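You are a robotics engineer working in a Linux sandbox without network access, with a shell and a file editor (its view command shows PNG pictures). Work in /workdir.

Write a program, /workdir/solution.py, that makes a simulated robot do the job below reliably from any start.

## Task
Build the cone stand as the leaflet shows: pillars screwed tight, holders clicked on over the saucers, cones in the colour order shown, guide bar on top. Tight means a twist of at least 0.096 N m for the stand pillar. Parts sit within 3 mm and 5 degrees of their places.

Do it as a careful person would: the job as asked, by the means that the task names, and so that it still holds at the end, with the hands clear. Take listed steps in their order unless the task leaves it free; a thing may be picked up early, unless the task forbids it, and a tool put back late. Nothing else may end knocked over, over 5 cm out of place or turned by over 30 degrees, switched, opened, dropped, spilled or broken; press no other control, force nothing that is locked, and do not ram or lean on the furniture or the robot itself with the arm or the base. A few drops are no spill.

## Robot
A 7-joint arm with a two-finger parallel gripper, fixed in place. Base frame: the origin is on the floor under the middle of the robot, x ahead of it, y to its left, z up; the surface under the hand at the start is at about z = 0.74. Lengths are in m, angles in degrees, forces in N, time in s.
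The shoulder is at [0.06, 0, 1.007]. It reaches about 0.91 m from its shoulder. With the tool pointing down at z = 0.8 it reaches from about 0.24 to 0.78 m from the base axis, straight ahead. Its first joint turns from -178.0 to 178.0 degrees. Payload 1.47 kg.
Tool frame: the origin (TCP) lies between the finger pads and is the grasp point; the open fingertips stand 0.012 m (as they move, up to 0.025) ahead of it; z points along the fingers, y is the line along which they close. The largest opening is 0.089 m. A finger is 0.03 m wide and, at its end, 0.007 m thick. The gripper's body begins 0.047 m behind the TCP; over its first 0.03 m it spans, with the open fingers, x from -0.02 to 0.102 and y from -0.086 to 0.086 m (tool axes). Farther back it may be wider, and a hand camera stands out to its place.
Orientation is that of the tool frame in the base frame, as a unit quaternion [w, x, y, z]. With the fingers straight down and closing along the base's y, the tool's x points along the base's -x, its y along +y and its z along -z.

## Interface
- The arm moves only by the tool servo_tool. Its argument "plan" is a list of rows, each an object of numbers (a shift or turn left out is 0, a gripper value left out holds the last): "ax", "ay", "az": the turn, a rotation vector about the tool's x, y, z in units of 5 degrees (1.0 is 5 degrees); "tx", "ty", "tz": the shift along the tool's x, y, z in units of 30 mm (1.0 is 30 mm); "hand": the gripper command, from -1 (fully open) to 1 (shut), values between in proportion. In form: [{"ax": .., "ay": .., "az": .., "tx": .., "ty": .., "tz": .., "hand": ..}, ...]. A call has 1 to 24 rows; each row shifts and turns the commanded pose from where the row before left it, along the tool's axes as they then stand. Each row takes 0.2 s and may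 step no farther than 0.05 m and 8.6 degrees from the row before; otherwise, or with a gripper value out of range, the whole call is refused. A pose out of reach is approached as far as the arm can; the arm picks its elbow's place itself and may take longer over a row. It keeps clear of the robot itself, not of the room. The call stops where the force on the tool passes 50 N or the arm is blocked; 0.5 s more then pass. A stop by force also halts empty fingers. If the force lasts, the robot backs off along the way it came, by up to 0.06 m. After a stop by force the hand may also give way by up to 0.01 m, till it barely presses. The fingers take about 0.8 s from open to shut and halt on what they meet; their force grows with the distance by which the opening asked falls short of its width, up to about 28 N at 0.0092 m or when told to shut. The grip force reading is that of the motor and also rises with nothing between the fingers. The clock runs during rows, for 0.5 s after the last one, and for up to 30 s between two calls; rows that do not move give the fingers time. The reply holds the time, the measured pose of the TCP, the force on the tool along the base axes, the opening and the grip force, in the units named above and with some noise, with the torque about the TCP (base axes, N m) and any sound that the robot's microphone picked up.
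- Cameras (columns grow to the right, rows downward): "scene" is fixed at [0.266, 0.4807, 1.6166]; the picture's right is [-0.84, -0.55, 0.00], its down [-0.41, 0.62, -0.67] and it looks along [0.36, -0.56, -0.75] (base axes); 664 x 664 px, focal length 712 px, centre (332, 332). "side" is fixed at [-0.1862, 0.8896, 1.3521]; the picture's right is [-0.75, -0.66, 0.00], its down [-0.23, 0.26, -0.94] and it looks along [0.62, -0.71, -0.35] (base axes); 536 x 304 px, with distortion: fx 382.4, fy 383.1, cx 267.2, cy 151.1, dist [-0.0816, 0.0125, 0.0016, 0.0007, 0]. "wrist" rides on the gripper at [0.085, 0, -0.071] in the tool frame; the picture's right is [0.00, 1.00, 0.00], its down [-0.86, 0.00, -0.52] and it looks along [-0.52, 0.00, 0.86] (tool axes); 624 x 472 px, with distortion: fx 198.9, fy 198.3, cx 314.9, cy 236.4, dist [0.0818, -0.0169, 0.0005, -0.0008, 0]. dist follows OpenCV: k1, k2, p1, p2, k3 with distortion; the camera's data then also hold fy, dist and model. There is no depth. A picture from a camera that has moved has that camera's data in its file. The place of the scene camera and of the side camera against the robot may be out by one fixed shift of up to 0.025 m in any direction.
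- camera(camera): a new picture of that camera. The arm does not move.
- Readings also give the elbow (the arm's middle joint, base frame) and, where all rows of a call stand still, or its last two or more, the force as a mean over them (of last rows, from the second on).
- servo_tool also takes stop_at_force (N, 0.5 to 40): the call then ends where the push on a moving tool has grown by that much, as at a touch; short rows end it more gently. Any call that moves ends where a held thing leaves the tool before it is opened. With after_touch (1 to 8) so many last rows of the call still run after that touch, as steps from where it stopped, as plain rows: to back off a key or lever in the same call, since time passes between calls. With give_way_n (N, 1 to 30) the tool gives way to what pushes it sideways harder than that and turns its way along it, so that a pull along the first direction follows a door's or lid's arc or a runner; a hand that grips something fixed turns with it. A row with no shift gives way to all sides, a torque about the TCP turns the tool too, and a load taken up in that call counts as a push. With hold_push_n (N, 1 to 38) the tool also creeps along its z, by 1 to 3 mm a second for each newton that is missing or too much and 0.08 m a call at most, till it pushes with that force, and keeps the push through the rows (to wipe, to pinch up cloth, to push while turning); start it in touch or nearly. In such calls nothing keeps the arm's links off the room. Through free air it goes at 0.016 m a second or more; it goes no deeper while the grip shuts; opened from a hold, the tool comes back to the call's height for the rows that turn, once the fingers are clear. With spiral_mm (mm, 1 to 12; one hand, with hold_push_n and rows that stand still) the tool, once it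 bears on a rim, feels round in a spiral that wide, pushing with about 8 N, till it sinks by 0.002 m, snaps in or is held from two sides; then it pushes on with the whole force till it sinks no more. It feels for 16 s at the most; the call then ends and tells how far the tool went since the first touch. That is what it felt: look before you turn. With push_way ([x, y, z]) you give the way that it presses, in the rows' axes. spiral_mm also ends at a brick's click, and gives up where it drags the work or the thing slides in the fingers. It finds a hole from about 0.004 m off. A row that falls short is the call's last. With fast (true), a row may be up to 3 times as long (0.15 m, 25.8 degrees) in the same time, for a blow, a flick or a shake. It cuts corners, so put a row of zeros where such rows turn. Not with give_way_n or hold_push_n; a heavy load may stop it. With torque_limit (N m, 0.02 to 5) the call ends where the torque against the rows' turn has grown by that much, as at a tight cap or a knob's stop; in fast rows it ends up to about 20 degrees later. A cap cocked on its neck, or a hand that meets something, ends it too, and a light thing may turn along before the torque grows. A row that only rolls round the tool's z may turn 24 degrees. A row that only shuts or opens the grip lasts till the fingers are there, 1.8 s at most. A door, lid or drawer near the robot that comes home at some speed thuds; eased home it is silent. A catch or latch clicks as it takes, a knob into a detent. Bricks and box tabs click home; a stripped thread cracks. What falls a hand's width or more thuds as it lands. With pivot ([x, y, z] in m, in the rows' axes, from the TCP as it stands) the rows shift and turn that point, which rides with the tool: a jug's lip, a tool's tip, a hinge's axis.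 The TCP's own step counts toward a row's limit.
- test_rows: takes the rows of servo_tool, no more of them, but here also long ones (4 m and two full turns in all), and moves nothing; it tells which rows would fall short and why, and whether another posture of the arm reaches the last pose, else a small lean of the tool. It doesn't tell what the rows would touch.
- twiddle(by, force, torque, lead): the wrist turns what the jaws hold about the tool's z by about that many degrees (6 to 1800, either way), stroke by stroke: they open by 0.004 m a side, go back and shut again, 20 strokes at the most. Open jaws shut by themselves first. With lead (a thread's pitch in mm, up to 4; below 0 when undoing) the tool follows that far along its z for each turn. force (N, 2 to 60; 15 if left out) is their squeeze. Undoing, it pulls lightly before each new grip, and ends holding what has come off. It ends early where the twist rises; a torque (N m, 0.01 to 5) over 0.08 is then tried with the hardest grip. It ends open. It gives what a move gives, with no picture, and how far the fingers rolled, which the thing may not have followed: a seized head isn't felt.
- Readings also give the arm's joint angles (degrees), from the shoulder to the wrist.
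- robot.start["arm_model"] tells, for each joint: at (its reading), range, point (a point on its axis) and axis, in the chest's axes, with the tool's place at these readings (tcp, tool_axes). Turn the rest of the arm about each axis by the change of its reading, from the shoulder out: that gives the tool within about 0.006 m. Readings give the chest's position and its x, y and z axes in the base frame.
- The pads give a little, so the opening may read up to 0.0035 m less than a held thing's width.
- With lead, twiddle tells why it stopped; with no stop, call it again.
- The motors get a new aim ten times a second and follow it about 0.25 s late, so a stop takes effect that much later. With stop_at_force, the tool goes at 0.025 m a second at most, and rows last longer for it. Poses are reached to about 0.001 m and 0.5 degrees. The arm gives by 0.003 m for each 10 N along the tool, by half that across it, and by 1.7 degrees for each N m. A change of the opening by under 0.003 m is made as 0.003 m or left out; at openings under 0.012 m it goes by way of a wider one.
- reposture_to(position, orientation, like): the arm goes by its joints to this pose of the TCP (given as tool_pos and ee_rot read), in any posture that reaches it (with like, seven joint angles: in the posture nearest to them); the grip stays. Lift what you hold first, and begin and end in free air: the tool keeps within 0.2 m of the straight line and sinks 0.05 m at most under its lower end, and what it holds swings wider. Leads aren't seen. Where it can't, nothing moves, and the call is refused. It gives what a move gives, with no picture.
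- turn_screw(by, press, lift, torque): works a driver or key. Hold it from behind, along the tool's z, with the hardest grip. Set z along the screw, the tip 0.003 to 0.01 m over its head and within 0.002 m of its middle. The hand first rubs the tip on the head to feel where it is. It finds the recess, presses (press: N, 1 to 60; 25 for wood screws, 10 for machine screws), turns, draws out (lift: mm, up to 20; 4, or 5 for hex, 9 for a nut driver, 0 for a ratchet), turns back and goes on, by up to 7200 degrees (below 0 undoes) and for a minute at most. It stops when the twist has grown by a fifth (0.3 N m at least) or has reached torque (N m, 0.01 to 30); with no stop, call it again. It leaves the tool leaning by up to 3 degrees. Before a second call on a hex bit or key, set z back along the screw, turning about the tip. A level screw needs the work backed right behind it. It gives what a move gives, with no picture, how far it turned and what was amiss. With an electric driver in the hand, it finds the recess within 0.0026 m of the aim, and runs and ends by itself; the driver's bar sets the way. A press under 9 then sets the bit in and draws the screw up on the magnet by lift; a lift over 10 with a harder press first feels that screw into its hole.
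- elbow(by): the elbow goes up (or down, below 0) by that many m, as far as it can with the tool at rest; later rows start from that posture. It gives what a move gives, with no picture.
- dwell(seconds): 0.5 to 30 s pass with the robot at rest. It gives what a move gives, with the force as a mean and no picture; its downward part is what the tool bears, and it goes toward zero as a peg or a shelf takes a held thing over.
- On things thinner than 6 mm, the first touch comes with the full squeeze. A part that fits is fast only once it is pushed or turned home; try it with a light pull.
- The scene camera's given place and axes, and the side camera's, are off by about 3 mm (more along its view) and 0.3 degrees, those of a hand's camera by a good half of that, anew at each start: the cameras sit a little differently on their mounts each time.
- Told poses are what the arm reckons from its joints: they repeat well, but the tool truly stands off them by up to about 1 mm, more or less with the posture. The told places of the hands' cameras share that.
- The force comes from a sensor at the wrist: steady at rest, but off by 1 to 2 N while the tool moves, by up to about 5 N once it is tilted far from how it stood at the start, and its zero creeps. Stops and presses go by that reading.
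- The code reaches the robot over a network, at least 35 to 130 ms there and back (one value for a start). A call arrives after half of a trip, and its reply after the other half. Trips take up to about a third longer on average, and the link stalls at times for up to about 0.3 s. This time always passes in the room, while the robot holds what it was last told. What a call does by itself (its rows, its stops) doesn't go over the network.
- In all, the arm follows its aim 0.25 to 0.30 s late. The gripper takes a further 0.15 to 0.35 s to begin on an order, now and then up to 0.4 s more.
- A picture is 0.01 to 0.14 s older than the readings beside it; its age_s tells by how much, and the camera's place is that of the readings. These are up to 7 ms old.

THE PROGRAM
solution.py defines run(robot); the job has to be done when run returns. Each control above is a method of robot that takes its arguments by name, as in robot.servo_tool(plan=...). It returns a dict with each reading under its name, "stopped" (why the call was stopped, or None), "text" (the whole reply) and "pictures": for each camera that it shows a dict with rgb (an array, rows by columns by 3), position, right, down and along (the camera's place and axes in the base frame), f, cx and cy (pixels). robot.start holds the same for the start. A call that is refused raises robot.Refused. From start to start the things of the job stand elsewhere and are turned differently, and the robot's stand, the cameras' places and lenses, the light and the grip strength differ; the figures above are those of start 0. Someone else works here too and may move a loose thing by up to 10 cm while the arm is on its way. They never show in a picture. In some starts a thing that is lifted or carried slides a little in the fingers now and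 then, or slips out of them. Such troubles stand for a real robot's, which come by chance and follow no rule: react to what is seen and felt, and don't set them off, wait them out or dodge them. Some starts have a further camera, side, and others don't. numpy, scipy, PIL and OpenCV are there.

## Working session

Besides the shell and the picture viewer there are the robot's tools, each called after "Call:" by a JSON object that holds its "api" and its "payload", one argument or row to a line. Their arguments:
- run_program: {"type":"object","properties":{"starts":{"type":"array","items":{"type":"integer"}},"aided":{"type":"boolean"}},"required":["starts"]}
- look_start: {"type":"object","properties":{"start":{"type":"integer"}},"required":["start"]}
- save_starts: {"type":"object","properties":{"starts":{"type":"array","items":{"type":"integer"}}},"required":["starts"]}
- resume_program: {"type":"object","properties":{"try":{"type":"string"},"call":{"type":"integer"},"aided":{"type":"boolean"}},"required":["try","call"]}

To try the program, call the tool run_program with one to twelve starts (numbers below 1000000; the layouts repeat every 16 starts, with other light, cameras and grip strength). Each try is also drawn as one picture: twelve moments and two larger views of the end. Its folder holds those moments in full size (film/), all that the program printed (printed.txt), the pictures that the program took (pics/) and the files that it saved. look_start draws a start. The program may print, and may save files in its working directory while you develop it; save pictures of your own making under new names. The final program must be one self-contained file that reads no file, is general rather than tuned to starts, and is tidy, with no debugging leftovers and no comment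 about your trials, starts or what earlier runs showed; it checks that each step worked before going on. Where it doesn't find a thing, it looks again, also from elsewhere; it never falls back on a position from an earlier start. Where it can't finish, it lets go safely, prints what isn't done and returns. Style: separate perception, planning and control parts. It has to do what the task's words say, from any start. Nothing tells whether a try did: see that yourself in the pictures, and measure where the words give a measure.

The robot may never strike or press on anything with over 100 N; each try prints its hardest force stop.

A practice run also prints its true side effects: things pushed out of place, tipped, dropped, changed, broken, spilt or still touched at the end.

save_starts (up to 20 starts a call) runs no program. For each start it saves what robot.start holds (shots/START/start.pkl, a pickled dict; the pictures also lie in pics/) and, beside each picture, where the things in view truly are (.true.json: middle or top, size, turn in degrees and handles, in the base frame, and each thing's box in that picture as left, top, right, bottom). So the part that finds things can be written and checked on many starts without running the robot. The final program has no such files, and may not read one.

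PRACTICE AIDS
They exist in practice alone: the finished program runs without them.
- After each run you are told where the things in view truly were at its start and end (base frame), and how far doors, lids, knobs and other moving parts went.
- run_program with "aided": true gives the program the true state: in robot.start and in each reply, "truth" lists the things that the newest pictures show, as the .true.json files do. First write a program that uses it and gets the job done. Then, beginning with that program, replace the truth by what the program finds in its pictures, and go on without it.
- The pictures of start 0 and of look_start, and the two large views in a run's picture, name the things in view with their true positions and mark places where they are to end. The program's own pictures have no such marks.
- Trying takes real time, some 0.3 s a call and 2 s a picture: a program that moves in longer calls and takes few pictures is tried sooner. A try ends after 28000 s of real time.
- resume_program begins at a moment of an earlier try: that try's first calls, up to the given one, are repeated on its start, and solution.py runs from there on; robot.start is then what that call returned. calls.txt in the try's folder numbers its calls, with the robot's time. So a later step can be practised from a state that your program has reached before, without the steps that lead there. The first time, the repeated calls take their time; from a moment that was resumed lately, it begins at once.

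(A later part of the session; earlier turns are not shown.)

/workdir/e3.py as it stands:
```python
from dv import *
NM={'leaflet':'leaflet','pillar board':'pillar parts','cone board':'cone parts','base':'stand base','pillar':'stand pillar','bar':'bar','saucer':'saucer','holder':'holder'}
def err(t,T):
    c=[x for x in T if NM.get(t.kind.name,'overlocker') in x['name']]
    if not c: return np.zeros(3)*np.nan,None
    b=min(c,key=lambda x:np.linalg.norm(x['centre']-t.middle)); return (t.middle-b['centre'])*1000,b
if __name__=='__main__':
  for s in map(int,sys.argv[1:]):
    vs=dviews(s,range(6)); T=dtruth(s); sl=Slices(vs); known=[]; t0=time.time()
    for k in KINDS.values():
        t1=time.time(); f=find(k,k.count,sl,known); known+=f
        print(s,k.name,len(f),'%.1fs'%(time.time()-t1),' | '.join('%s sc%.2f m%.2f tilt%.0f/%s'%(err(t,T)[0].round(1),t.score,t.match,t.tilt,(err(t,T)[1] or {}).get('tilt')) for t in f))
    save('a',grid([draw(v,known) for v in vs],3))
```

```bash
cd /workdir; cat src/f_control.py src/g_job.py; cat dev.py build.py lg.sh dv.py
```

```text
# ======================================================================================
# Control
# ======================================================================================

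ROW_KEYS = ("tx", "ty", "tz", "ax", "ay", "az")
ROW_UNITS = np.r_[[0.030] * 3, np.radians([5.0] * 3)]
MOST_ROWS = 24


class Trouble(Exception):
    """A step did not go as planned."""


def stepwise(start, poses, stride):
    """The poses, with more put in between so that no row is longer than stride or turns too far."""
    steps = []
    for goal in poses:
        angle = np.degrees(np.linalg.norm(rotation_between(start, goal)))
        count = int(np.ceil(max(distance(start, goal) / stride, angle / 8.0, 1e-6)))
        steps += [blend(start, goal, (k + 1) / count) for k in range(count)]
        start = goal
    return steps


def row_between(a, b):
    step = np.r_[apply(inverse(a), b[:3, 3]), rotation_between(a, b)] / ROW_UNITS
    return dict(zip(ROW_KEYS, map(float, step)))


class Arm:
    """Moves the tool and the fingers, and takes the wrist camera's pictures."""

    def __init__(self, robot):
        self.robot = robot
        self.note(robot.start)
        self.camera = Camera(robot.start["pictures"]["wrist"], self.tool)

    def note(self, reply):
        w, x, y, z = reply["ee_rot"]
        self.tool = pose(reply["tool_pos"], Rotation.from_quat((x, y, z, w)).as_matrix())
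        self.opening, self.joints = reply["width"], reply["joint angles"]
        self.text, self.stopped = reply.get("text", ""), reply.get("stopped")
        return self.stopped

    def servo(self, rows, **options):
        return self.note(self.robot.servo_tool(plan=rows, **options))

    def view(self):
        picture = self.robot.camera(camera="wrist")["pictures"]["wrist"]
        return View(self.camera, picture, self.tool[:3, 3], self.opening)

    def reposture(self, tool):
        """Goes to a pose in free air with the elbow up."""
        x, y, z, w = map(float, Rotation.from_matrix(tool[:3, :3]).as_quat())
        like = [float(bearing(tool[:3, 3] - SHOULDER)), -10, 0, 110, 0, 50, 0]
        self.note(self.robot.reposture_to(position=tool[:3, 3].tolist(), orientation=[w, x, y, z],
                                          like=like))

    def follow(self, poses, stride=0.04, **options):
        """Moves through the poses; returns why it was stopped, or None."""
        while poses:
            poses = stepwise(self.tool, poses, stride)
            chunk, poses = poses[:MOST_ROWS], poses[MOST_ROWS:]
            if self.servo(list(map(row_between, [self.tool] + chunk, chunk)), **options):
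                break
        return self.stopped

    def move(self, poses, stride=0.04):
        if self.follow(poses, stride):
            raise Trouble("a move was stopped: " + self.stopped)

    def align(self, goal):
        """Moves to a pose nearby and corrects what is left over."""
        for _ in range(3):
            miss = np.linalg.norm(((self.tool - goal)[:3, 3] * (1, 1, 0.3)))
            if miss < 0.0006 and np.abs(rotation_between(self.tool, goal)).max() < np.radians(0.35):
                break
            self.move([goal], 0.015)

    def lower(self, goal, force=4.0):
        """Goes gently to a pose, but no farther than a touch; returns the height still left."""
        self.follow([goal], 0.003, stop_at_force=force)
        return self.tool[2, 3] - goal[2, 3]

    def rise(self, height):
        """Goes straight up by that much, or as far as the arm reaches."""
        self.move([lifted(self.tool, self.tool[2, 3] + height)], 0.012)

    def open_to(self, opening):
        self.servo([{"hand": float(np.clip(1 - 2 * opening / OPEN, -1, 1))}])

    def shut(self):
        self.open_to(0.0)

    def push(self, force, rows=4, **options):
        """Pushes straight down with a steady force."""
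        down = [float(value) for value in -self.tool[2, :3]]
        self.servo([{}] * rows, hold_push_n=force, push_way=down, **options)

    def twiddle(self, angle, **options):
        self.note(self.robot.twiddle(by=angle, **options))
# ======================================================================================
# The job
# ======================================================================================

SURVEY = ([around_shoulder(0.40, azimuth, 1.02) @ pointing(0, 25) for azimuth in (-35, 0, 35)]
          + [around_shoulder(0.66, azimuth, 1.0) @ pointing(0, 18) for azimuth in (35, 0, -35)])
TIGHT_TORQUE, THREAD_PITCH = 0.13, 1.25
MOST_TROUBLES = 8


class Builder:
    def __init__(self, robot):
        self.arm, self.scene = Arm(robot), Scene()
        self.planner = Planner(self.scene)
        self.colours, self.troubles = None, 0
        self.move, self.origin = None, None  # of the part in the hand

    # ----- looking and travelling -----

    def look(self):
        view = self.arm.view()
        if self.scene.held:
            self.scene.track_held(view)
            view.leave_out(self.scene.held)
        return view

    def travel(self, goal):
        legs = self.planner.route(self.arm.tool, goal, self.arm.opening)
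        if legs is None:
            raise Trouble("no clear way")
        self.arm.move([tool for leg in legs for tool in leg + leg[-1:]])

    def first_survey(self):
        self.arm.reposture(SURVEY[0])
        views = [self.look()]
        for tool in SURVEY[1:]:
            self.arm.move(sweep(self.arm.tool, tool))
            views.append(self.look())
        self.scene.take_stock(views)
        base = self.scene.one("base")
        for heading in (-90, 0, 90):
            self.travel(shift(*base.middle[:2], 1.0) @ pointing(heading, 10) @ shift(x=-0.02))
            views.append(self.look())
        self.scene.calibrate(views)
        self.scene.take_stock(views)
        self.colours = read_colour_order(self.scene.one("leaflet"), views)

    def survey(self):
        views = []
        for tool in SURVEY[:3 if self.scene.held else 6]:
            self.travel(tool)
            views.append(self.look())
        self.scene.take_stock(views)

    # ----- handling one part -----

    def pick(self, move):
        part, arm = move.part, self.arm
        arm.open_to(move.opening)
        views, tool = [], move.pick
        for height in (0.11, 0.04):
            hover = lifted(tool, tool[2, 3] + height)
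            if views:
                arm.move([hover], 0.015)
            else:
                self.travel(hover)
            views.append(self.look())
            if not self.scene.refine(part, views):
                raise Trouble(f"the {part.kind.name} is not where it was")
            part.pose = spun_like(part, move.pick @ move.grip.in_tool)
            tool = part.pose @ inverse(move.grip.in_tool)
        arm.align(shift(z=arm.tool[2, 3] - tool[2, 3]) @ tool)
        self.planner.setbacks.append(tool)
        if arm.lower(tool) > 0.003:
            raise Trouble(f"the hand met something on its way to the {part.kind.name}")
        arm.shut()
        if abs(arm.opening - move.grip.width) > 0.005:
            arm.open_to(move.opening)
            raise Trouble(f"the fingers did not get the {part.kind.name}")
        self.planner.setbacks.pop()
        self.move, self.origin = move, part.pose
        self.scene.grasp(part, arm.tool)
        arm.rise(0.04)
        self.look()

    def release(self, play):
        self.arm.open_to(self.arm.opening + play)
        self.scene.release(self.arm.tool)

    def bring_over(self, move, height):
        """Carries the held part to that height over its goal; returns the goal and the tool's pose there."""
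        base, arm, views = self.scene.one("base"), self.arm, []
        for stage in range(3):
            goal = self.planner.goal_of(move, arm.tool if stage else None)
            if goal is None:
                raise Trouble(f"no room to put the {move.part.kind.name} down as it sits in the fingers")
            tool = goal @ inverse(self.scene.in_tool)
            hover = lifted(tool, tool[2, 3] + height + (0.008 if stage else 0.035))
            if stage == 0 or angle_between(hover[:3, 0], arm.tool[:3, 0]) > 12:
                self.travel(hover)
            if stage:
                arm.align(hover)
            if stage < 2:
                views.append(self.look())
                if not move.goals and not self.scene.track(base, views):
                    raise Trouble("the base is not where it was")
        return goal, tool

    def set_down(self, move):
        goal, tool = self.bring_over(move, 0.008)
        self.arm.lower(shift(z=-0.008) @ tool, 3.0)
        self.release(0.018)
        move.part.pose, move.part.slack = goal, FLAT
        self.arm.rise(0.06)

    def mount(self, move):
        part, arm, base = move.part, self.arm, self.scene.one("base")
        name = family(part.kind)
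        entry = ENTRY_HEIGHTS[name] - move.seat[2, 3]
        goal, tool = self.bring_over(move, entry)
        left = arm.lower(shift(z=-0.003) @ tool) - 0.003
        if left > entry - 0.0025:
            arm.push(8.0, spiral_mm=4)
            arm.push(1.0)
            left = arm.lower(shift(z=-0.003) @ tool) - 0.003
        if left > {"pillar": 0.007, "holder": 0.036}.get(name, 0.004):
            raise Trouble(f"the {part.kind.name} did not go on")
        self.release(0.022 if name == "pillar" else 0.012)
        seat = inverse(base.pose) @ goal
        if name == "pillar":
            self.screw_tight(part, seat)
        if name == "holder":
            self.click_home(part, seat)
        arm.rise(0.07)
        view = self.look()
        self.scene.track(base, [view])
        if name in ("pillar", "holder") or self.scene.confirm_seated(part, seat, view):
            part.seat, part.pose = seat, base.pose @ seat

    def screw_tight(self, pillar, seat):
        arm, base = self.arm, self.scene.one("base")
        if angle_between(arm.tool[:3, 2], -UP) > 1.5 or abs(arm.joints[6]) > 60:
            arm.rise(0.07)
            tool = self.planner.screwing_pose(pillar)
            self.travel(lifted(tool, tool[2, 3] + 0.06))
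            self.scene.track(base, [self.look()])
            pillar.pose = base.pose @ seat @ shift(z=0.0045)
            tool = self.planner.screwing_pose(pillar)
            arm.align(shift(z=arm.tool[2, 3] - tool[2, 3]) @ tool)
            arm.lower(tool)
        for _ in range(4):
            arm.twiddle(1800, force=15, torque=TIGHT_TORQUE, lead=THREAD_PITCH)
            if "rose to the torque" in arm.text:
                return
        raise Trouble("the pillar does not get tight")

    def click_home(self, holder, seat):
        arm = self.arm
        holder.pose = self.scene.one("base").pose @ seat @ shift(z=0.029)
        arm.rise(0.04)
        arm.shut()
        tool = self.planner.press_pose(Thing(holder.kind, self.scene.one("base").pose @ seat), holder)
        self.travel(shift(z=0.045) @ tool)
        arm.align(shift(z=0.04) @ tool)
        arm.lower(tool)
        for _ in range(3):
            arm.push(38.0, 12, give_way_n=1.0)
            if "snap" in arm.text:
                break
        arm.push(1.0, 8, give_way_n=1.0)

    def recover(self):
        """Gets the hand clear and looks the table over again."""
        arm, scene = self.arm, self.scene
        if scene.held and arm.opening < self.move.grip.width - 0.008:
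            scene.release(arm.tool)
        elif scene.held:
            self.move.failures += 1
            if self.move.failures == 2:
                self.move.goals = [self.origin @ turn("z", spin) for spin in spins_of(scene.held)], 0.0
        arm.follow([lifted(arm.tool, arm.tool[2, 3] + 0.06)], 0.012)
        if not scene.held:
            arm.open_to(OPEN)
        self.survey()

    # ----- the steps -----

    def steps(self):
        """The leaflet's steps, each a list of (kind of part, its seat in the frame of the base)."""
        steps = [[("pillar", at) for at in STUDS], [("saucer", at) for at in SPINDLES],
                 [("holder", at) for at in SPINDLES],
                 [(colour + " cone", at) for colour, at in zip(self.colours, SPINDLES)],
                 [("bar", SPINDLES[1])]]
        return [[(name, shift(*at, SEAT_HEIGHTS[family(KINDS[name])])) for name, at in step]
                for step in steps]

    def is_filled(self, name, seat):
        return any(distance(thing.seat, seat) < 0.01 for thing in self.scene.mounted(name))

    def advance(self, seats):
        """Makes the easiest move towards filling one of the seats."""
        if not self.scene.held:
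            first = {name: seat for name, seat in seats[::-1]}
            moves = [self.planner.plan(part, seat) for name, seat in first.items()
                     for part in self.scene.loose(name)]
            if not any(moves):
                raise Trouble("no part for this step is found within reach")
            self.pick(min(filter(None, moves), key=lambda move: move.cost))
        if self.move.goals:
            self.set_down(self.move)
        else:
            self.mount(self.move)

    def build(self):
        self.first_survey()
        for step in self.steps():
            while seats := [(name, seat) for name, seat in step if not self.is_filled(name, seat)]:
                try:
                    self.advance(seats)
                except Trouble:
                    self.troubles += 1
                    if self.troubles > MOST_TROUBLES:
                        raise
                    self.recover()
        self.travel(SURVEY[1])


def run(robot):
    Builder(robot).build()
# ---------------- development logging (not part of the final program) ----------------
import pickle as _pk, time as _time, traceback as _tb, os as _os
_LOG = open('log.txt', 'w', buffering=1); _ST = dict(n=0, truth=[], calls=0, clock=0, t0=_time.time())
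def L(*a): print('%4d %6.1f' % (_ST['calls'], _ST['clock']), *a, file=_LOG)
_NM = {'leaflet': 'leaflet', 'pillar board': 'pillar parts', 'cone board': 'cone parts', 'base': 'stand base', 'pillar': 'stand pillar', 'bar': 'bar', 'saucer': 'saucer', 'holder': 'holder'}
def _err(t):
    c = [x for x in _ST['truth'] if _NM.get(t.kind.name, 'overlocker') in x['name']]
    if not c: return '%s m%.2f at %s tilt %.0f' % (t.kind.name, t.match, t.middle.round(3), t.tilt)
    b = min(c, key=lambda x: np.linalg.norm(x['centre'] - t.middle))
    y = ' yaw %.1f' % (wrap(2 * (bearing(t.pose[:, 0]) - b['yaw'])) / 2) if t.kind.name in ('base', 'bar') else ''
    return '%s m%.2f err %s tilt %.0f/%s%s' % (t.kind.name, t.match, ((t.middle - b['centre']) * 1000).round(1), t.tilt, b['tilt'], y)
class _Robot:
    def __init__(s, r): s.r = r; s.start = r.start; s.Refused = r.Refused
    def __getattr__(s, name):
        def call(**k):
            o = getattr(s.r, name)(**k); _ST['calls'] += 1; _ST['clock'] = o.get('clock', _ST['clock'])
            if name == 'camera':
                _ST['truth'] = o.get('truth', []); _ST['pic'] = o['pictures']['wrist']
            else:
                extra = [l for l in o['text'].split('\n') if not l.startswith(('clock', 'tool_pos', 'ee_rot', 'force', 'mean', 'wrist', 'width', 'grasp', 'joint', 'elbow', 'chest', 'truth'))]
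                if extra or name != 'servo_tool' or set(k) - {'plan'} or 'hand' in k['plan'][0]:
                    L('    ', name, {a: b for a, b in k.items() if a not in ('plan', 'push_way', 'position', 'orientation', 'like')}, o.get('tool_pos'), 'F', o.get('force'), 'w', o.get('width'), 'elz %.2f J7 %.0f' % (o['elbow'][2], o['joint angles'][6]), ' | '.join(extra).replace('the force on the tool changed by as much as was asked; the commanded pose now lies on the row\'s line, as far along as the tool got','TOUCH')[:330])
            return o
        return call
def _wrap(cls, name, before=None, after=None):
    f = getattr(cls, name)
    def g(s, *a, **k):
        if before: before(s, *a)
        r = f(s, *a, **k)
        if after: after(s, r, *a)
        return r
    setattr(cls, name, g)
def _state(sc): return dict(things=[(t.kind.name, t.pose, t.slack, t.seat, t is sc.held) for t in sc.things], in_tool=sc.in_tool)
def _looked(s, v):
    B = _ST['B']; _ST['n'] += 1
    _pk.dump(dict(pic=_ST['pic'], tcp=s.tool[:3, 3], tool=s.tool, opening=s.opening, truth=_ST['truth'], error=s.camera.error, mount=s.camera.mount, table=s.camera.table_colour, **_state(B.scene)), open('v%03d.pkl' % _ST['n'], 'wb'))
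    _pk.dump(dict(error=s.camera.error, mount=s.camera.mount, table=s.camera.table_colour, colours=B.colours, bare=B.scene.bare_table, cloth=np.float32(B.scene.cloth_height), **_state(B.scene)), open('s%04d.pkl' % _ST['calls'], 'wb')) if False else None
_wrap(Arm, 'view', after=_looked)
_wrap(Scene, 'track', after=lambda s, r, t, v: L('  v%d track' % _ST['n'], r, _err(t)))
_wrap(Scene, 'refine', after=lambda s, r, t, v: L('  v%d refine' % _ST['n'], r, _err(t)))
_wrap(Scene, 'confirm_seated', after=lambda s, r, t, *a: L('  v%d seated' % _ST['n'], r, _err(t)))
def _pre(s, v): _ST['pre'] = _err(Thing(s.held.kind, v.tool @ s.in_tool))
_wrap(Scene, 'track_held', before=_pre, after=lambda s, r, v: L('  v%d held' % _ST['n'], 's%.2f' % s.held.support, _err(s.held), '<-', _ST['pre'].split('err')[-1]))
_wrap(Scene, 'take_stock', after=lambda s, r, v: L('STOCK missing', s.missing(), ' '.join('%s%.2f' % (t.kind.name[:3], t.match) for t in s.things)))
def _mv(s, m): L('PICK', m.part.kind.name, m.part.middle.round(3), 'rest' if m.goals else 'mount', 'cost %.1f lean %.0f w %.3f' % (m.cost, angle_between(m.pick[:3, 2], -UP), m.grip.width))
_wrap(Builder, 'pick', before=_mv)
_wrap(Arm, 'lower', after=lambda s, r, g, *a: L('   lowered, left %.1f mm, xy off %s' % (r * 1000, ((s.tool - g)[:2, 3] * 1000).round(1))))
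def _ckpt(s, *a):
    sc = s.scene; c = s.arm.camera
    _pk.dump(dict(error=c.error, mount=c.mount, table=c.table_colour, colours=s.colours, bare=sc.bare_table, cloth=np.float32(sc.cloth_height), **_state(sc)), open('c%04d.pkl' % _ST['calls'], 'wb')); L('CHECKPOINT')
_wrap(Builder, 'advance', before=_ckpt)
def _ti(s, *a): Exception.__init__(s, *a); L('TROUBLE', *a); print('%d TROUBLE' % _ST['calls'], str(a[0])[:90])
Trouble.__init__ = _ti
def _restore(B, f):
    d = _pk.load(open(f, 'rb')); c = B.arm.camera; c.error, c.mount, c.table_colour = d['error'], d['mount'], d['table']
    B.colours = d['colours']; B.scene.bare_table, B.scene.cloth_height = d['bare'], d['cloth']
    B.scene.things = [Thing(KINDS[k], P, slack=sl, seat=se) for k, P, sl, se, h in d['things']]
    B.first_survey = lambda: None
def run(robot):
    robot = _Robot(robot)
    if RESUME:
        _ST['calls'] = int(RESUME[-8:-4])
        if 'wrist' not in robot.start.get('pictures', {}): robot.start = dict(robot.start, pictures=robot.r.camera(camera='wrist')['pictures']); _ST['calls'] += 1
    B = _ST['B'] = Builder(robot)
    if RESUME: _restore(B, RESUME)
    try: B.build()
    except Exception: _tb.print_exc(file=_LOG); print(_tb.format_exc()[-200:])
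    L('END real %.0f s cpu %.0f' % (_time.time() - _ST['t0'], _time.process_time())); print('end', _ST['calls'], _ST['clock'])
import glob,sys
parts=[open(f).read().rstrip('\n') for f in sorted(glob.glob('/workdir/src/*.py'))]
txt='\n\n\n'.join(parts)+'\n'
open('/workdir/core.py','w').write(txt)
if len(sys.argv)>1:
    if sys.argv[1]=='final': open('/workdir/solution.py','w').write(txt)
    else:
        res=sys.argv[2] if len(sys.argv)>2 else None
        open('/workdir/solution.py','w').write(txt+'\n\nRESUME = %r\n'%(res and '/workdir/'+res)+open('/workdir/'+sys.argv[1]).read())
#!/bin/bash
# compact log view
cut -c1-${W:-230} $1/log.txt | grep -v "servo_tool {} " | grep -v CHECKPOINT | sed -E "s/ +/ /g; s/servo_tool \{'stop_at_force': ([0-9.]+)\}/guard\1/; s/stopped in row [0-9]+: //; s/'//g; s/ True / /"
import subprocess; subprocess.run(['python','/workdir/build.py'])
from tools import *
import core as S, time
from core import *
def toolpose(o): return pose(o['tool_pos'],qmat(o['ee_rot']))
def dviews(s,ns):
    o=load(s); cam=Camera(o['pictures']['wrist'],toolpose(o))
    return [oview(cam,ds(s,n)) for n in ns]
def oview(cam,o,w=None): return View(cam,o['pictures']['wrist'],o['tool_pos'],o.get('width',w or .089))
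def dtruth(s):
    T={}
    for n in range(9):
        for t in ds(s,n)['truth']: T[(t['name'],round(t['centre'][0]/.02),round(t['centre'][1]/.02))]=t
    return list(T.values())
CC=dict(table=(0,120,0),wood=(200,140,60),white=(255,255,255),grey=(150,150,190),black=(0,0,0),cloth=(0,80,255),teal=(0,220,220),red=(255,0,0),yellow=(255,255,0))
def classes(v):
    im=sum(v.likely[k][...,None]*np.array(c) for k,c in CC.items())+(1-sum(v.likely[k] for k in CC))[...,None]*np.array([255,0,255])
    return np.uint8(np.clip(im*(0.5+0.5*v.free[...,None]),0,255))
def draw(v,things,k=1,others=None):
    im=cv2.resize(v.rgb,None,fx=k,fy=k,interpolation=cv2.INTER_CUBIC)
    for t in things:
        for col,pts,ways,out,rim in outline(t,v,others if others is not None else things):
            for p,r in zip(v.project(apply(t.pose,pts))[0],rim):
                cv2.circle(im,(int((p[0]+.5)*k),int((p[1]+.5)*k)),0 if k<3 else 1,(255,0,255) if r else (0,255,255),-1)
    return im
def crop(v,t,things,size=300,margin=1.25):
    uv,ok=v.camera.project(apply(inverse(v.pose),apply(t.pose,t.kind.corners)))
    c=(uv.min(0)+uv.max(0))/2; h=min(400,max(np.ptp(uv,axis=0).max()*margin,20)); k=size/h
    M=np.array([[k,0,size/2-k*c[0]],[0,k,size/2-k*c[1]]]); im=cv2.warpAffine(v.rgb,M,(size,size),flags=cv2.INTER_CUBIC)
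    for col,pts,ways,out,rim in outline(t,v,things):
        for p,r in zip(v.project(apply(t.pose,pts))[0]@M[:,:2].T+M[:,2],rim): cv2.circle(im,(int(round(p[0])),int(round(p[1]))),1,(255,0,255) if r else (0,255,255),-1)
    return im
def truethings(T,colours=None):
    out=[]
    for t in T:
        n=t['name']; c=np.array(t['centre'])
        k={'cone stand base':'base','cone saucer':'saucer','stand pillar':'pillar','thread guide bar':'bar','cone holder':'holder','overlocker cone':'red cone','cone stand leaflet':'leaflet','pillar parts board':'pillar board','cone parts board':'cone board'}.get(n)
        if k is None or t['tilt']>3: continue
        K=KINDS[k]; yaw=t['yaw']+(90 if 'board' in k else 0)+(90 if k=='pillar' else 0)
        P=pose(c)@turn('z',yaw)@pose(-K.middle)
        if 'board' in k: P[2,3]=TABLE
        out.append(Thing(K,P))
    return out
def truecal(s):
    vs=dviews(s,range(9)); th=truethings(dtruth(s))
    use=[t for t in th if t.kind.name in('base','pillar board','bar')]
    fit({t:stiffness(t.pose,[.0003]*3,(.05,.05,.3)) for t in use},vs,th,calibrate=True)
    return vs,th
def rundir(r,s=None): return sorted(glob.glob(f'/workdir/runs/{r:03d}_start{"*" if s is None else s}'))[0]
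def vload(r,n,s=None):
    d=pickle.load(open(f'{rundir(r,s)}/v{n:03d}.pkl','rb')); cam=Camera(d['pic'],d['tool']); cam.mount,cam.error,cam.table_colour=d['mount'],d['error'],d['table']
    v=View(cam,d['pic'],d['tcp'],d['opening']); sc=Scene()
    for k,P,sl,se,h in d['things']:
        t=Thing(KINDS[k],P,slack=sl,seat=se); sc.things.append(t)
        if h: sc.held=t; sc.in_tool=d['in_tool']; t.pose=v.tool@sc.in_tool
    cs=sorted(glob.glob(f'{rundir(r,s)}/c0*.pkl'))
    if cs: c=pickle.load(open(cs[0],'rb')); sc.bare_table,sc.cloth_height=c['bare'],c['cloth']
    return v,sc,d
```

```bash
cd /workdir; sed -i "s/'chest', 'truth'))\]/'chest', 'truth', 'stops so far'))]/" dev.py; grep -c "" runs/020_start*/log.txt; ./lg.sh runs/020_start7 | sed -E 's/\| ?stops so far.*//; s/stops so far.*//' | grep -E "PICK|TROUBLE|refine|STOCK|lowered" | cut -c1-170 | head -120
```

```text
runs/020_start1/log.txt:359
runs/020_start2/log.txt:245
runs/020_start7/log.txt:332
 12 21.2 STOCK missing [] lea0.23 pil0.24 con0.13 bas0.31 bar0.33 sau0.56 sau0.52 sau0.41 hol0.26 hol0.23 hol0.22 red0.42 tea0.37 yel0.33 pil0.30 pil0.24
 18 42.8 STOCK missing [] lea0.23 pil0.44 con0.33 bas0.57 bar0.40 sau0.63 sau0.53 sau0.60 hol0.32 hol0.24 hol0.24 red0.52 tea0.34 yel0.38 pil0.33 pil0.24
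 18 42.8 PICK pillar [ 0.636 -0.285 0.839] mount cost 0.0 lean 0 w 0.017
 21 57.1 v10 refine pillar m0.27 err [-0.8 -0.1 0. ] tilt 0/0
 23 58.8 v11 refine pillar m0.29 err [-0.9 -0.1 0.1] tilt 0/0
 25 63.1 lowered, left -0.4 mm, xy off [-0.2 -0.6]
 33 74.5 lowered, left 7.6 mm, xy off [-0.1 0.3]
 38 176.7 PICK pillar [ 0.716 -0.285 0.839] mount cost 0.5 lean 7 w 0.017
 41 183.7 v16 refine pillar m0.34 err [-0.8 -0.2 0. ] tilt 0/0
 43 184.9 v17 refine pillar m0.34 err [-0.8 -0.2 0. ] tilt 0/0
 44 188.4 lowered, left 0.3 mm, xy off [-0.7 -0.2]
 52 198.0 lowered, left 8.0 mm, xy off [-0.2 -0.4]
 60 210.7 lowered, left -1.0 mm, xy off [0.1 0.2]
 64 309.2 PICK saucer [0.617 0.25 0.755] mount cost 1.8 lean 7 w 0.058
 67 318.2 v23 refine saucer m0.52 err [ 0. -0.5 -0. ] tilt 0/0
 69 319.9 v24 refine saucer m0.29 err [-13. -34.5 -0. ] tilt 0/0
 70 323.5 lowered, left -0.6 mm, xy off [-0.6 -0.3]
 72 327.1 TROUBLE the fingers did not get the saucer
 87 353.5 STOCK missing [] lea0.23 pil0.44 con0.33 bas0.50 pil0.30 pil0.30 bar0.42 sau0.61 sau0.57 sau0.58 hol0.32 hol0.26 hol0.24 red0.51 tea0.35 yel0.34
 87 353.5 PICK saucer [0.521 0.221 0.755] mount cost 1.8 lean 7 w 0.058
 91 369.3 v31 refine saucer m0.50 err [ 0.3 -0.1 0.1] tilt 0/0
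 93 371.1 v32 refine saucer m0.48 err [ 0.3 -0.2 0.1] tilt 0/0
 97 377.0 lowered, left -0.9 mm, xy off [-0.7 1.2]
 105 392.9 lowered, left 3.5 mm, xy off [0.3 0.5]
 108 396.1 PICK saucer [0.712 0.25 0.755] mount cost 1.2 lean 0 w 0.058
 111 404.3 v37 refine saucer m0.51 err [ 0.4 -0.3 0. ] tilt 0/0
 113 406.0 v38 refine saucer m0.44 err [ 0.3 -0.4 0.1] tilt 0/0
 116 411.2 lowered, left -0.2 mm, xy off [ 0.4 -0.3]
 124 426.2 lowered, left 3.2 mm, xy off [-0.5 -0. ]
 127 429.3 PICK saucer [0.642 0.315 0.755] mount cost 1.8 lean 7 w 0.058
 130 435.7 v43 refine saucer m0.55 err [ 0.1 -0.4 0. ] tilt 0/0
 132 437.5 v44 refine saucer m0.51 err [ 0.1 -0.4 0.1] tilt 0/0
 136 443.4 lowered, left 0.6 mm, xy off [0.5 0.3]
 145 460.7 lowered, left 3.5 mm, xy off [ 0. -0.7]
 148 463.7 PICK holder [ 0.607 -0.186 0.763] rest cost 3.7 lean 34 w 0.031
 151 471.5 v49 refine holder m0.14 err [-1. -0.7 -0.5] tilt 96/96
 153 473.2 v50 refine holder m0.13 err [-1.1 -0.7 -0.5] tilt 96/96
 155 477.6 lowered, left -0.5 mm, xy off [ 0.4 -0. ]
 169 498.2 lowered, left 8.0 mm, xy off [-0.2 -0.6]
 171 501.2 PICK holder [ 0.336 -0.317 0.765] mount cost 0.8 lean 13 w 0.029
 174 508.4 v54 refine holder m0.17 err [-0.9 0.6 0. ] tilt 0/0
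 176 510.1 v55 refine holder m0.15 err [-0.6 0.8 -0. ] tilt 0/0
 177 513.6 lowered, left 0.1 mm, xy off [ 0.1 -0.2]
 186 528.0 lowered, left 32.7 mm, xy off [ 0.3 -0.6]
 193 537.8 lowered, left 29.5 mm, xy off [0.4 0.3]
 197 544.8 PICK holder [ 0.567 -0.259 0.763] rest cost 3.6 lean 44 w 0.031
 200 552.8 v60 refine holder m0.16 err [-1.3 -1.5 -0.5] tilt 96/96
 202 554.7 v61 refine holder m0.14 err [-1.3 -1.6 -0.5] tilt 96/96
 204 559.1 lowered, left -0.9 mm, xy off [-0.1 -0.1]
 214 576.0 lowered, left 7.4 mm, xy off [ 0.1 -0.4]
 216 579.3 PICK holder [ 0.336 -0.317 0.765] mount cost 0.2 lean 0 w 0.029
 219 585.5 v65 refine holder m0.18 err [-0.5 -0.3 -0. ] tilt 0/0
 221 587.2 v66 refine holder m0.15 err [-0.3 -0.2 -0. ] tilt 0/0
 223 591.6 lowered, left 0.3 mm, xy off [-0.2 0.2]
 232 605.8 lowered, left 34.3 mm, xy off [-0.3 -0.3]
 238 615.4 lowered, left 29.8 mm, xy off [1.3 0.5]
 242 621.8 PICK holder [ 0.49 -0.266 0.763] rest cost 5.5 lean 16 w 0.031
 245 628.3 v71 refine holder m0.24 err [-1. 0.2 -0.6] tilt 96/96
 247 630.0 v72 refine holder m0.22 err [-1. 0. -0.6] tilt 96/96
 248 633.5 lowered, left 0.4 mm, xy off [0.2 0.6]
 256 643.9 lowered, left 7.2 mm, xy off [ 0.6 -0.1]
 258 646.9 PICK holder [ 0.336 -0.317 0.754] rest cost 3.4 lean 44 w 0.031
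 261 650.6 v76 refine False holder m0.09 err [-1.5 0. -0.6] tilt 96/96
 261 650.6 TROUBLE the holder is not where it was
 275 674.1 STOCK missing [] lea0.23 pil0.44 con0.33 bas0.56 pil0.30 pil0.30 sau0.33 sau0.41 sau0.31 hol0.19 hol0.20 bar0.43 hol0.25 red0.47 tea0.37 yel0.36
 275 674.1 PICK holder [ 0.336 -0.318 0.754] rest cost 3.8 lean 44 w 0.031
 278 684.0 v83 refine False holder m0.09 err [-1.4 -0.7 -0.6] tilt 96/96
 278 684.0 TROUBLE the holder is not where it was
 292 707.2 STOCK missing [] lea0.23 pil0.44 con0.33 bas0.56 pil0.30 pil0.30 sau0.33 sau0.41 sau0.31 hol0.19 hol0.20 bar0.43 hol0.24 red0.53 tea0.37 yel0.33
 292 707.2 PICK holder [ 0.336 -0.318 0.754] rest cost 3.8 lean 44 w 0.031
 295 717.2 v90 refine False holder m0.09 err [-1.4 -0.6 -0.6] tilt 96/96
 295 717.2 TROUBLE the holder is not where it was
 309 740.6 STOCK missing [] lea0.23 pil0.44 con0.33 bas0.56 pil0.30 pil0.30 sau0.33 sau0.41 sau0.31 hol0.19 hol0.20 bar0.43 hol0.26 red0.47 tea0.39 yel0.34
 309 740.6 PICK holder [ 0.336 -0.318 0.754] rest cost 3.8 lean 44 w 0.031
 312 750.4 v97 refine False holder m0.10 err [-1.4 -0.5 -0.6] tilt 96/96
 312 750.4 TROUBLE the holder is not where it was
 326 773.7 STOCK missing [] lea0.23 pil0.44 con0.33 bas0.56 pil0.30 pil0.30 sau0.33 sau0.41 sau0.31 hol0.19 hol0.20 bar0.44 hol0.23 red0.49 tea0.37 yel0.31
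 326 773.7 PICK holder [ 0.336 -0.318 0.754] rest cost 3.8 lean 44 w 0.031
 329 783.7 v104 refine False holder m0.10 err [-1.5 -0.7 -0.6] tilt 96/96
 329 783.7 TROUBLE the holder is not where it was
 343 807.4 STOCK missing [] lea0.23 pil0.44 con0.33 bas0.56 pil0.30 pil0.30 sau0.33 sau0.41 sau0.31 hol0.19 hol0.20 bar0.43 hol0.24 red0.47 tea0.38 yel0.32
 343 807.4 PICK holder [ 0.336 -0.318 0.754] rest cost 3.8 lean 44 w 0.031
 346 817.5 v111 refine False holder m0.09 err [-1.3 -0.8 -0.6] tilt 96/96
 346 817.5 TROUBLE the holder is not where it was
 360 841.1 STOCK missing [] lea0.23 pil0.44 con0.33 bas0.56 pil0.30 pil0.30 sau0.33 sau0.41 sau0.31 hol0.19 hol0.20 bar0.44 hol0.24 red0.47 tea0.36 yel0.30
 360 841.1 PICK holder [ 0.336 -0.318 0.754] rest cost 3.8 lean 44 w 0.031
 363 851.1 v118 refine False holder m0.10 err [-1.4 -0.8 -0.6] tilt 96/96
 363 851.1 TROUBLE the holder is not where it was
 377 874.5 STOCK missing [] lea0.23 pil0.44 con0.33 bas0.56 pil0.30 pil0.30 sau0.33 sau0.41 sau0.31 hol0.19 hol0.20 bar0.43 hol0.23 red0.43 tea0.38 yel0.32
 377 874.5 PICK holder [ 0.335 -0.318 0.754] rest cost 3.8 lean 44 w 0.031
 380 884.5 v125 refine False holder m0.11 err [-1.8 -1. -0.6] tilt 96/96
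 380 884.5 TROUBLE the holder is not where it was
```

```bash
cd /workdir; cat e20.py e24.py; cat tools.py; ls runs/020_start7 | head -20; grep -m3 -n "stops so far" runs/020_start7/log.txt | cut -c1-500
```

```text
from dv import *
r=sys.argv[1].split(':'); ims=[]
for n in map(int,sys.argv[2:]):
    v,sc,d=vload(int(r[0]),n,r[1] if len(r)>1 else None)
    t=sc.held or min([t for t in sc.things if t.kind.loose],key=lambda t:np.linalg.norm(t.middle-v.tool[:3,3]+UP*.05))
    ims.append(crop(v,t,sc.things,380,1.7))
save('a',grid(ims,4))
from dv import *
def show(v,t,things,size=380,reach=.002):
    im=crop(v,t,[],size,1.6)*0; uv,ok=v.camera.project(apply(inverse(v.pose),apply(t.pose,t.kind.corners)))
    c=(uv.min(0)+uv.max(0))/2; h=min(400,max(np.ptp(uv,axis=0).max()*1.6,20)); k=size/h
    M=np.array([[k,0,size/2-k*c[0]],[0,k,size/2-k*c[1]]]); im=cv2.warpAffine(v.rgb,M,(size,size),flags=cv2.INTER_CUBIC); im=np.uint8(255*(im/255.)**.7)
    cl=cv2.warpAffine(classes(v),M,(size,size),flags=cv2.INTER_NEAREST)
    for pc in outline(t,v,things):
        R=measure_edges(t,v,[pc],reach); P=v.project(apply(t.pose,pc[1]))[0]; Q=v.project(apply(t.pose,pc[1]+1e-4*unit(R[:,3:6]))) [0]
        for p,q,r in zip(P,Q,R):
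            a=p@M[:,:2].T+M[:,2]; b=(p+unit(q-p)*r[0])@M[:,:2].T+M[:,2]; col=(255,0,0) if r[1]<.1 else (255,255,0) if r[1]<.25 else (0,255,0)
            cv2.line(im,tuple(np.int32(a.round()).tolist()),tuple(np.int32(b.round()).tolist()),col,2)
    return im,cl
if __name__=='__main__':
  r=sys.argv[1].split(':'); ims=[]
  for n in map(int,sys.argv[2:]):
    v,sc,d=vload(int(r[0]),n,r[1] if len(r)>1 else None)
    t=sc.held or min([t for t in sc.things if t.kind.loose],key=lambda t:np.linalg.norm(t.middle-v.tool[:3,3]+UP*.05))
    ims+=show(v,t,sc.things)
  save('a',grid(ims,4))
import numpy as np, cv2, pickle, json, glob, sys
from PIL import Image
def load(s): return pickle.load(open(f'/workdir/shots/{s}/start.pkl','rb'))
def truth(s,cam='scene'): return json.load(open(f'/workdir/shots/{s}/pics/000_{cam}.true.json'))['things']
def save(name,rgb): Image.fromarray(np.ascontiguousarray(rgb)).save('/workdir/v/'+name+'.png')
def zoom(rgb,x0,y0,x1,y1,k): return cv2.resize(rgb[y0:y1,x0:x1],None,fx=k,fy=k,interpolation=cv2.INTER_CUBIC)
def grid(ims,n):
    h=max(i.shape[0] for i in ims); w=max(i.shape[1] for i in ims)
    R=(len(ims)+n-1)//n
    o=np.zeros((R*h,n*w,3),np.uint8)
    for k,i in enumerate(ims):
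        if i.ndim==2: i=np.dstack([i]*3)
        o[k//n*h:k//n*h+i.shape[0],k%n*w:k%n*w+i.shape[1]]=i
    return o
from scipy.spatial.transform import Rotation as Rot
def qmat(q): return Rot.from_quat([q[1],q[2],q[3],q[0]]).as_matrix()
class Cam:
    def __init__(s,p):
        s.rgb=p['rgb']; s.o=np.array(p['position'],float); s.R=np.array([p['right'],p['down'],p['along']],float)
        s.K=np.array([[p['f'],0,p['cx']],[0,p.get('fy',p['f']),p['cy']],[0,0,1]]); s.d=np.array(p.get('dist',[0]*5),float)
    def proj(s,P):
        q=(np.reshape(P,(-1,3))-s.o)@s.R.T
        return cv2.projectPoints(q,np.zeros(3),np.zeros(3),s.K,s.d)[0].reshape(-1,2)
    def ray(s,uv):
        n=cv2.undistortPoints(np.reshape(uv,(-1,1,2)).astype(float),s.K,s.d).reshape(-1,2)
        return np.c_[n,np.ones(len(n))]@s.R
    def hit(s,uv,z):
        r=s.ray(uv); return s.o+r*((z-s.o[2])/r[:,2])[:,None]
    def plane(s,o,ex,ey,x0,x1,y0,y1,res,ticks=0.01):
        X,Y=np.meshgrid(np.arange(x0,x1,res),np.arange(y0,y1,res))
        P=np.array(o)+X[...,None]*np.array(ex)+Y[...,None]*np.array(ey)
        uv=s.proj(P).reshape(*X.shape,2).astype(np.float32)
        im=cv2.remap(s.rgb,uv[...,0],uv[...,1],cv2.INTER_CUBIC)
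        if ticks:
            for x in np.arange(np.ceil(x0/ticks),x1/ticks):
                for y in np.arange(np.ceil(y0/ticks),y1/ticks):
                    big=(x%5==0 and y%5==0)
                    cv2.circle(im,(int(round((x*ticks-x0)/res)),int(round((y*ticks-y0)/res))),3 if x==0 and y==0 else 2 if big else 1,(255,0,0) if big else (0,255,255),-1)
        return im
def pk(run,n,cam=None):
    o=pickle.load(open(glob.glob(f'/workdir/runs/{run:03d}_*/p{n:02d}.pkl')[0],'rb'))
    c=Cam(list(o['pictures'].values())[0]); c.tp=np.array(o['tool_pos']); c.tR=qmat(o['ee_rot']); c.truth=o.get('truth'); return c
def ds(s,n,run=None):
    f=sorted(glob.glob(f'/workdir/runs/{"01[6-7]" if run is None else "%03d"%run}_start{s}/p{n:02d}.pkl'))[0]
    return pickle.load(open(f,'rb'))
c0018.pkl
c0038.pkl
c0064.pkl
c0087.pkl
c0108.pkl
c0127.pkl
c0148.pkl
c0171.pkl
c0197.pkl
c0216.pkl
c0242.pkl
c0258.pkl
c0275.pkl
c0292.pkl
c0309.pkl
c0326.pkl
c0343.pkl
c0360.pkl
c0377.pkl
calls.txt
180: 239  617.8      servo_tool {'hold_push_n': 38.0, 'give_way_n': 1.0} [0.5568, 0.0543, 0.8348] F [0.1, -0.3, 0.3] w 0.0 elz 1.26 J7 -8 heard: snap | stops so far: 1, the hardest at 50 N | stopped in row 10: the force on the tool passed its limit at 50 N (the readings are from after the stop); the commanded pose is now the measured one
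181: 240  620.0      servo_tool {'hold_push_n': 1.0, 'give_way_n': 1.0} [0.557, 0.0546, 0.8347] F [0.0, 0.0, 0.5] w 0.0 elz 1.26 J7 -8 stops so far: 1, the hardest at 50 N
182: 241  621.8      servo_tool {} [0.5565, 0.0541, 0.905] F [0.2, -0.2, 0.0] w 0.0 elz 1.28 J7 -2 stops so far: 1, the hardest at 50 N
```

```bash
cd /workdir; python e24.py 20:7 76 71 49 54
```

```text
(no output)
```

View /workdir/v/a.png

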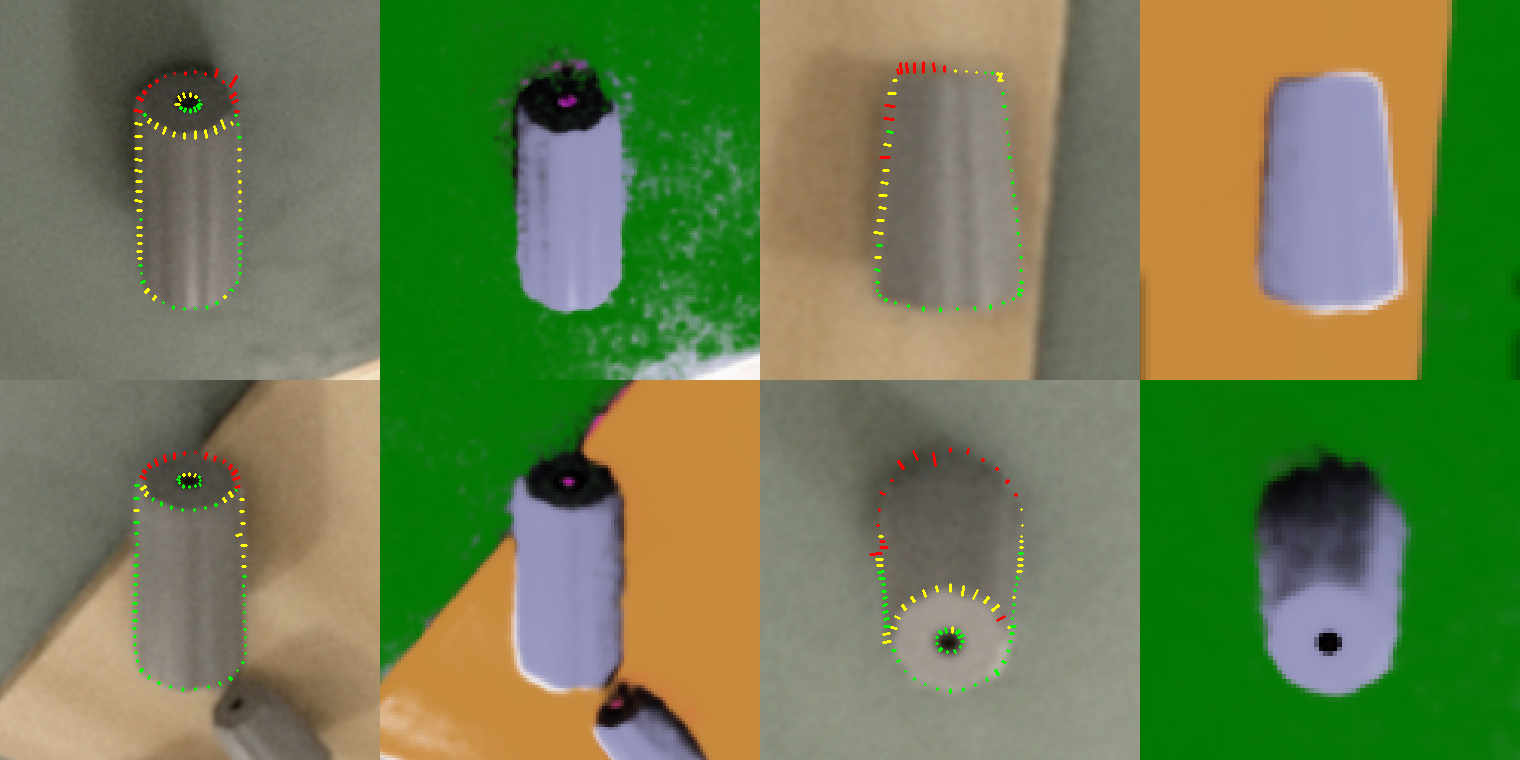

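```bash
cd /workdir; ./lg.sh runs/020_start2 | sed -E 's/\| ?stops so far.*//; s/stops so far.*//' | grep -E "PICK|TROUBLE|refine|lowered|seated" | cut -c1-130 | head -70; cat e23.py
```

```text
 18 39.0 PICK pillar [ 0.638 -0.336 0.839] mount cost 0.0 lean 0 w 0.017
 22 55.7 v10 refine pillar m0.32 err [1.1 0. 0. ] tilt 0/0
 24 57.4 v11 refine pillar m0.36 err [1.1 0.4 0. ] tilt 0/0
 25 60.9 lowered, left 0.2 mm, xy off [0.6 0.3]
 33 71.3 lowered, left 8.4 mm, xy off [-0.4 0.1]
 38 171.3 PICK pillar [ 0.718 -0.335 0.839] mount cost 1.0 lean 13 w 0.017
 41 178.6 v16 refine pillar m0.33 err [0.8 0.5 0. ] tilt 0/0
 43 179.7 v17 refine pillar m0.32 err [0.7 0.5 0. ] tilt 0/0
 44 183.0 lowered, left 0.9 mm, xy off [ 0.1 -0.1]
 56 195.8 lowered, left 8.3 mm, xy off [ 0.3 -0.1]
 62 207.1 lowered, left 0.3 mm, xy off [-0.3 0.2]
 66 306.1 PICK saucer [0.696 0.192 0.755] mount cost 1.8 lean 7 w 0.058
 69 315.6 v23 refine saucer m0.46 err [1.4 0.9 0.1] tilt 0/0
 71 317.3 v24 refine saucer m0.36 err [1.4 0.8 0.2] tilt 0/0
 75 323.1 lowered, left -0.1 mm, xy off [-1.2 0. ]
 84 340.6 lowered, left 3.4 mm, xy off [ 0.5 -0.6]
 87 343.6 v28 seated saucer m0.34 err [ 1.6 -0.2 -0.2] tilt 0/0
 87 343.6 PICK saucer [0.604 0.212 0.755] mount cost 1.1 lean 0 w 0.058
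 90 351.3 v29 refine saucer m0.50 err [ 1.1 1.1 -0. ] tilt 0/0
 92 353.0 v30 refine saucer m0.42 err [1.1 1. 0. ] tilt 0/0
 93 356.6 lowered, left -0.6 mm, xy off [-0.1 0. ]
 101 370.8 lowered, left 3.4 mm, xy off [ 0.6 -0.2]
 104 373.7 v34 seated saucer m0.30 err [ 2.2 0.6 -0.3] tilt 0/0
 104 373.7 PICK saucer [0.51 0.162 0.754] mount cost 1.8 lean 8 w 0.058
 107 378.9 v35 refine saucer m0.32 err [ 0.9 1.2 -1.1] tilt 2/0
 109 380.7 v36 refine saucer m0.34 err [ 1.1 1.1 -0.4] tilt 1/0
 112 385.8 lowered, left 0.8 mm, xy off [-0.6 0.8]
 121 402.3 lowered, left 3.8 mm, xy off [-0.7 0.5]
 124 405.2 v40 seated saucer m0.26 err [ 1.3 0.2 -0.3] tilt 0/0
 124 405.2 PICK holder [ 0.656 -0.292 0.765] rest cost 5.0 lean 0 w 0.031
 128 414.3 v41 refine holder m0.21 err [ 2. -1.2 0.9] tilt 97/96
 130 416.0 v42 refine holder m0.20 err [ 2. -1.1 0.9] tilt 97/96
 131 419.6 lowered, left 0.5 mm, xy off [0.9 0.1]
 140 431.4 lowered, left 9.4 mm, xy off [0.6 0.4]
 142 434.4 PICK holder [ 0.336 -0.317 0.754] rest cost 3.4 lean 44 w 0.031
 145 438.7 v46 refine holder m0.12 err [ 1.1 -1.3 -0.6] tilt 96/96
 147 440.4 v47 refine False holder m0.11 err [ 1.1 -1.3 -0.6] tilt 96/96
 147 440.4 TROUBLE the holder is not where it was
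 161 464.2 PICK holder [ 0.335 -0.317 0.754] rest cost 3.8 lean 44 w 0.031
 164 476.2 v54 refine holder m0.12 err [ 1.1 -1.4 -0.6] tilt 96/96
 166 477.9 v55 refine False holder m0.11 err [ 1.1 -1.4 -0.6] tilt 96/96
 166 477.9 TROUBLE the holder is not where it was
 180 501.1 PICK holder [ 0.335 -0.316 0.754] rest cost 3.8 lean 44 w 0.031
 183 512.7 v62 refine holder m0.13 err [ 1.2 -1.5 -0.6] tilt 96/96
 185 514.4 v63 refine False holder m0.12 err [ 1.2 -1.5 -0.6] tilt 96/96
 185 514.4 TROUBLE the holder is not where it was
 199 537.8 PICK holder [ 0.335 -0.317 0.754] rest cost 3.8 lean 44 w 0.031
 202 549.5 v70 refine holder m0.12 err [ 0.7 -1.5 -0.6] tilt 96/96
 204 551.2 v71 refine False holder m0.10 err [ 0.7 -1.5 -0.6] tilt 96/96
 204 551.2 TROUBLE the holder is not where it was
 218 574.5 PICK holder [ 0.335 -0.317 0.754] rest cost 3.8 lean 44 w 0.031
 221 586.1 v78 refine holder m0.14 err [ 1.2 -1.3 -0.6] tilt 96/96
 223 587.8 v79 refine holder m0.12 err [ 1.2 -1.3 -0.6] tilt 96/96
 227 593.7 lowered, left 0.1 mm, xy off [0.9 0.1]
 235 606.0 lowered, left 9.4 mm, xy off [-0.4 -0.7]
 237 609.1 PICK holder [ 0.362 -0.448 0.765] mount cost 0.8 lean 13 w 0.029
 240 615.5 v83 refine holder m0.17 err [ 0.7 -0.8 -0. ] tilt 0/0
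 242 617.2 v84 refine holder m0.16 err [ 0.6 -1.1 -0. ] tilt 0/0
 243 620.7 lowered, left 0.7 mm, xy off [-0.3 -0.5]
 254 637.6 lowered, left 32.9 mm, xy off [-0. -0.3]
 261 650.7 lowered, left 30.2 mm, xy off [ 0.6 -0.3]
 265 657.6 PICK holder [ 0.687 -0.175 0.755] rest cost 5.2 lean 0 w 0.031
 269 667.6 v89 refine holder m0.16 err [ 1. -0.7 -0.4] tilt 96/96
 271 669.3 v90 refine holder m0.14 err [ 0.8 -0.6 -0.4] tilt 96/96
 274 674.4 lowered, left 0.2 mm, xy off [ 0.2 -0.4]
 286 686.9 lowered, left 8.7 mm, xy off [0.1 0. ]
 288 689.6 PICK holder [ 0.452 -0.151 0.754] rest cost 3.7 lean 44 w 0.031
 291 693.4 v94 refine False holder m0.08 err [ 0.1 -2.5 -0.6] tilt 96/96
 291 693.4 TROUBLE the holder is not where it was
 305 717.5 PICK holder [ 0.453 -0.148 0.754] rest cost 3.6 lean 44 w 0.031
from dv import *
import e3
r=19
def E(t,d): e,b=e3.err(t,d['truth']); return '%s t%.0f/%d m%.2f'%(e.round(1),t.tilt,b['tilt'],t.match)
for ns in ((8,9),(14,15),(20,21),(26,27),(30,31),(36,37),(40,41),(46,47),(50,51)):
    v,sc,d=vload(r,ns[0]); t=min([t for t in sc.things if t.kind.loose],key=lambda t:np.linalg.norm(t.middle-v.tool[:3,3]+UP*.09)); v2,_,d2=vload(r,ns[1])
    o=[t.kind.name,E(t,d)]
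    sc.refine(t,[v]); o.append(E(t,d)); sc.refine(t,[v,v2]); o.append(E(t,d2)); print(ns,' | '.join(o))
for n in (10,16,28,32,38,42,48):
    v,sc,d=vload(r,n); P=sc.in_tool; o=[sc.held.kind.name]
    for k in range(3):
        v,_,d=vload(r,n+k) if k<2 or n in(10,16,32,42) else (v,0,d); sc.in_tool=P; sc.held.pose=v.tool@P; o.append(E(sc.held,d).split(' m')[0]); sc.track_held(v); o[-1]+=' > '+E(sc.held,d)
    print(n,' | '.join(o))
```

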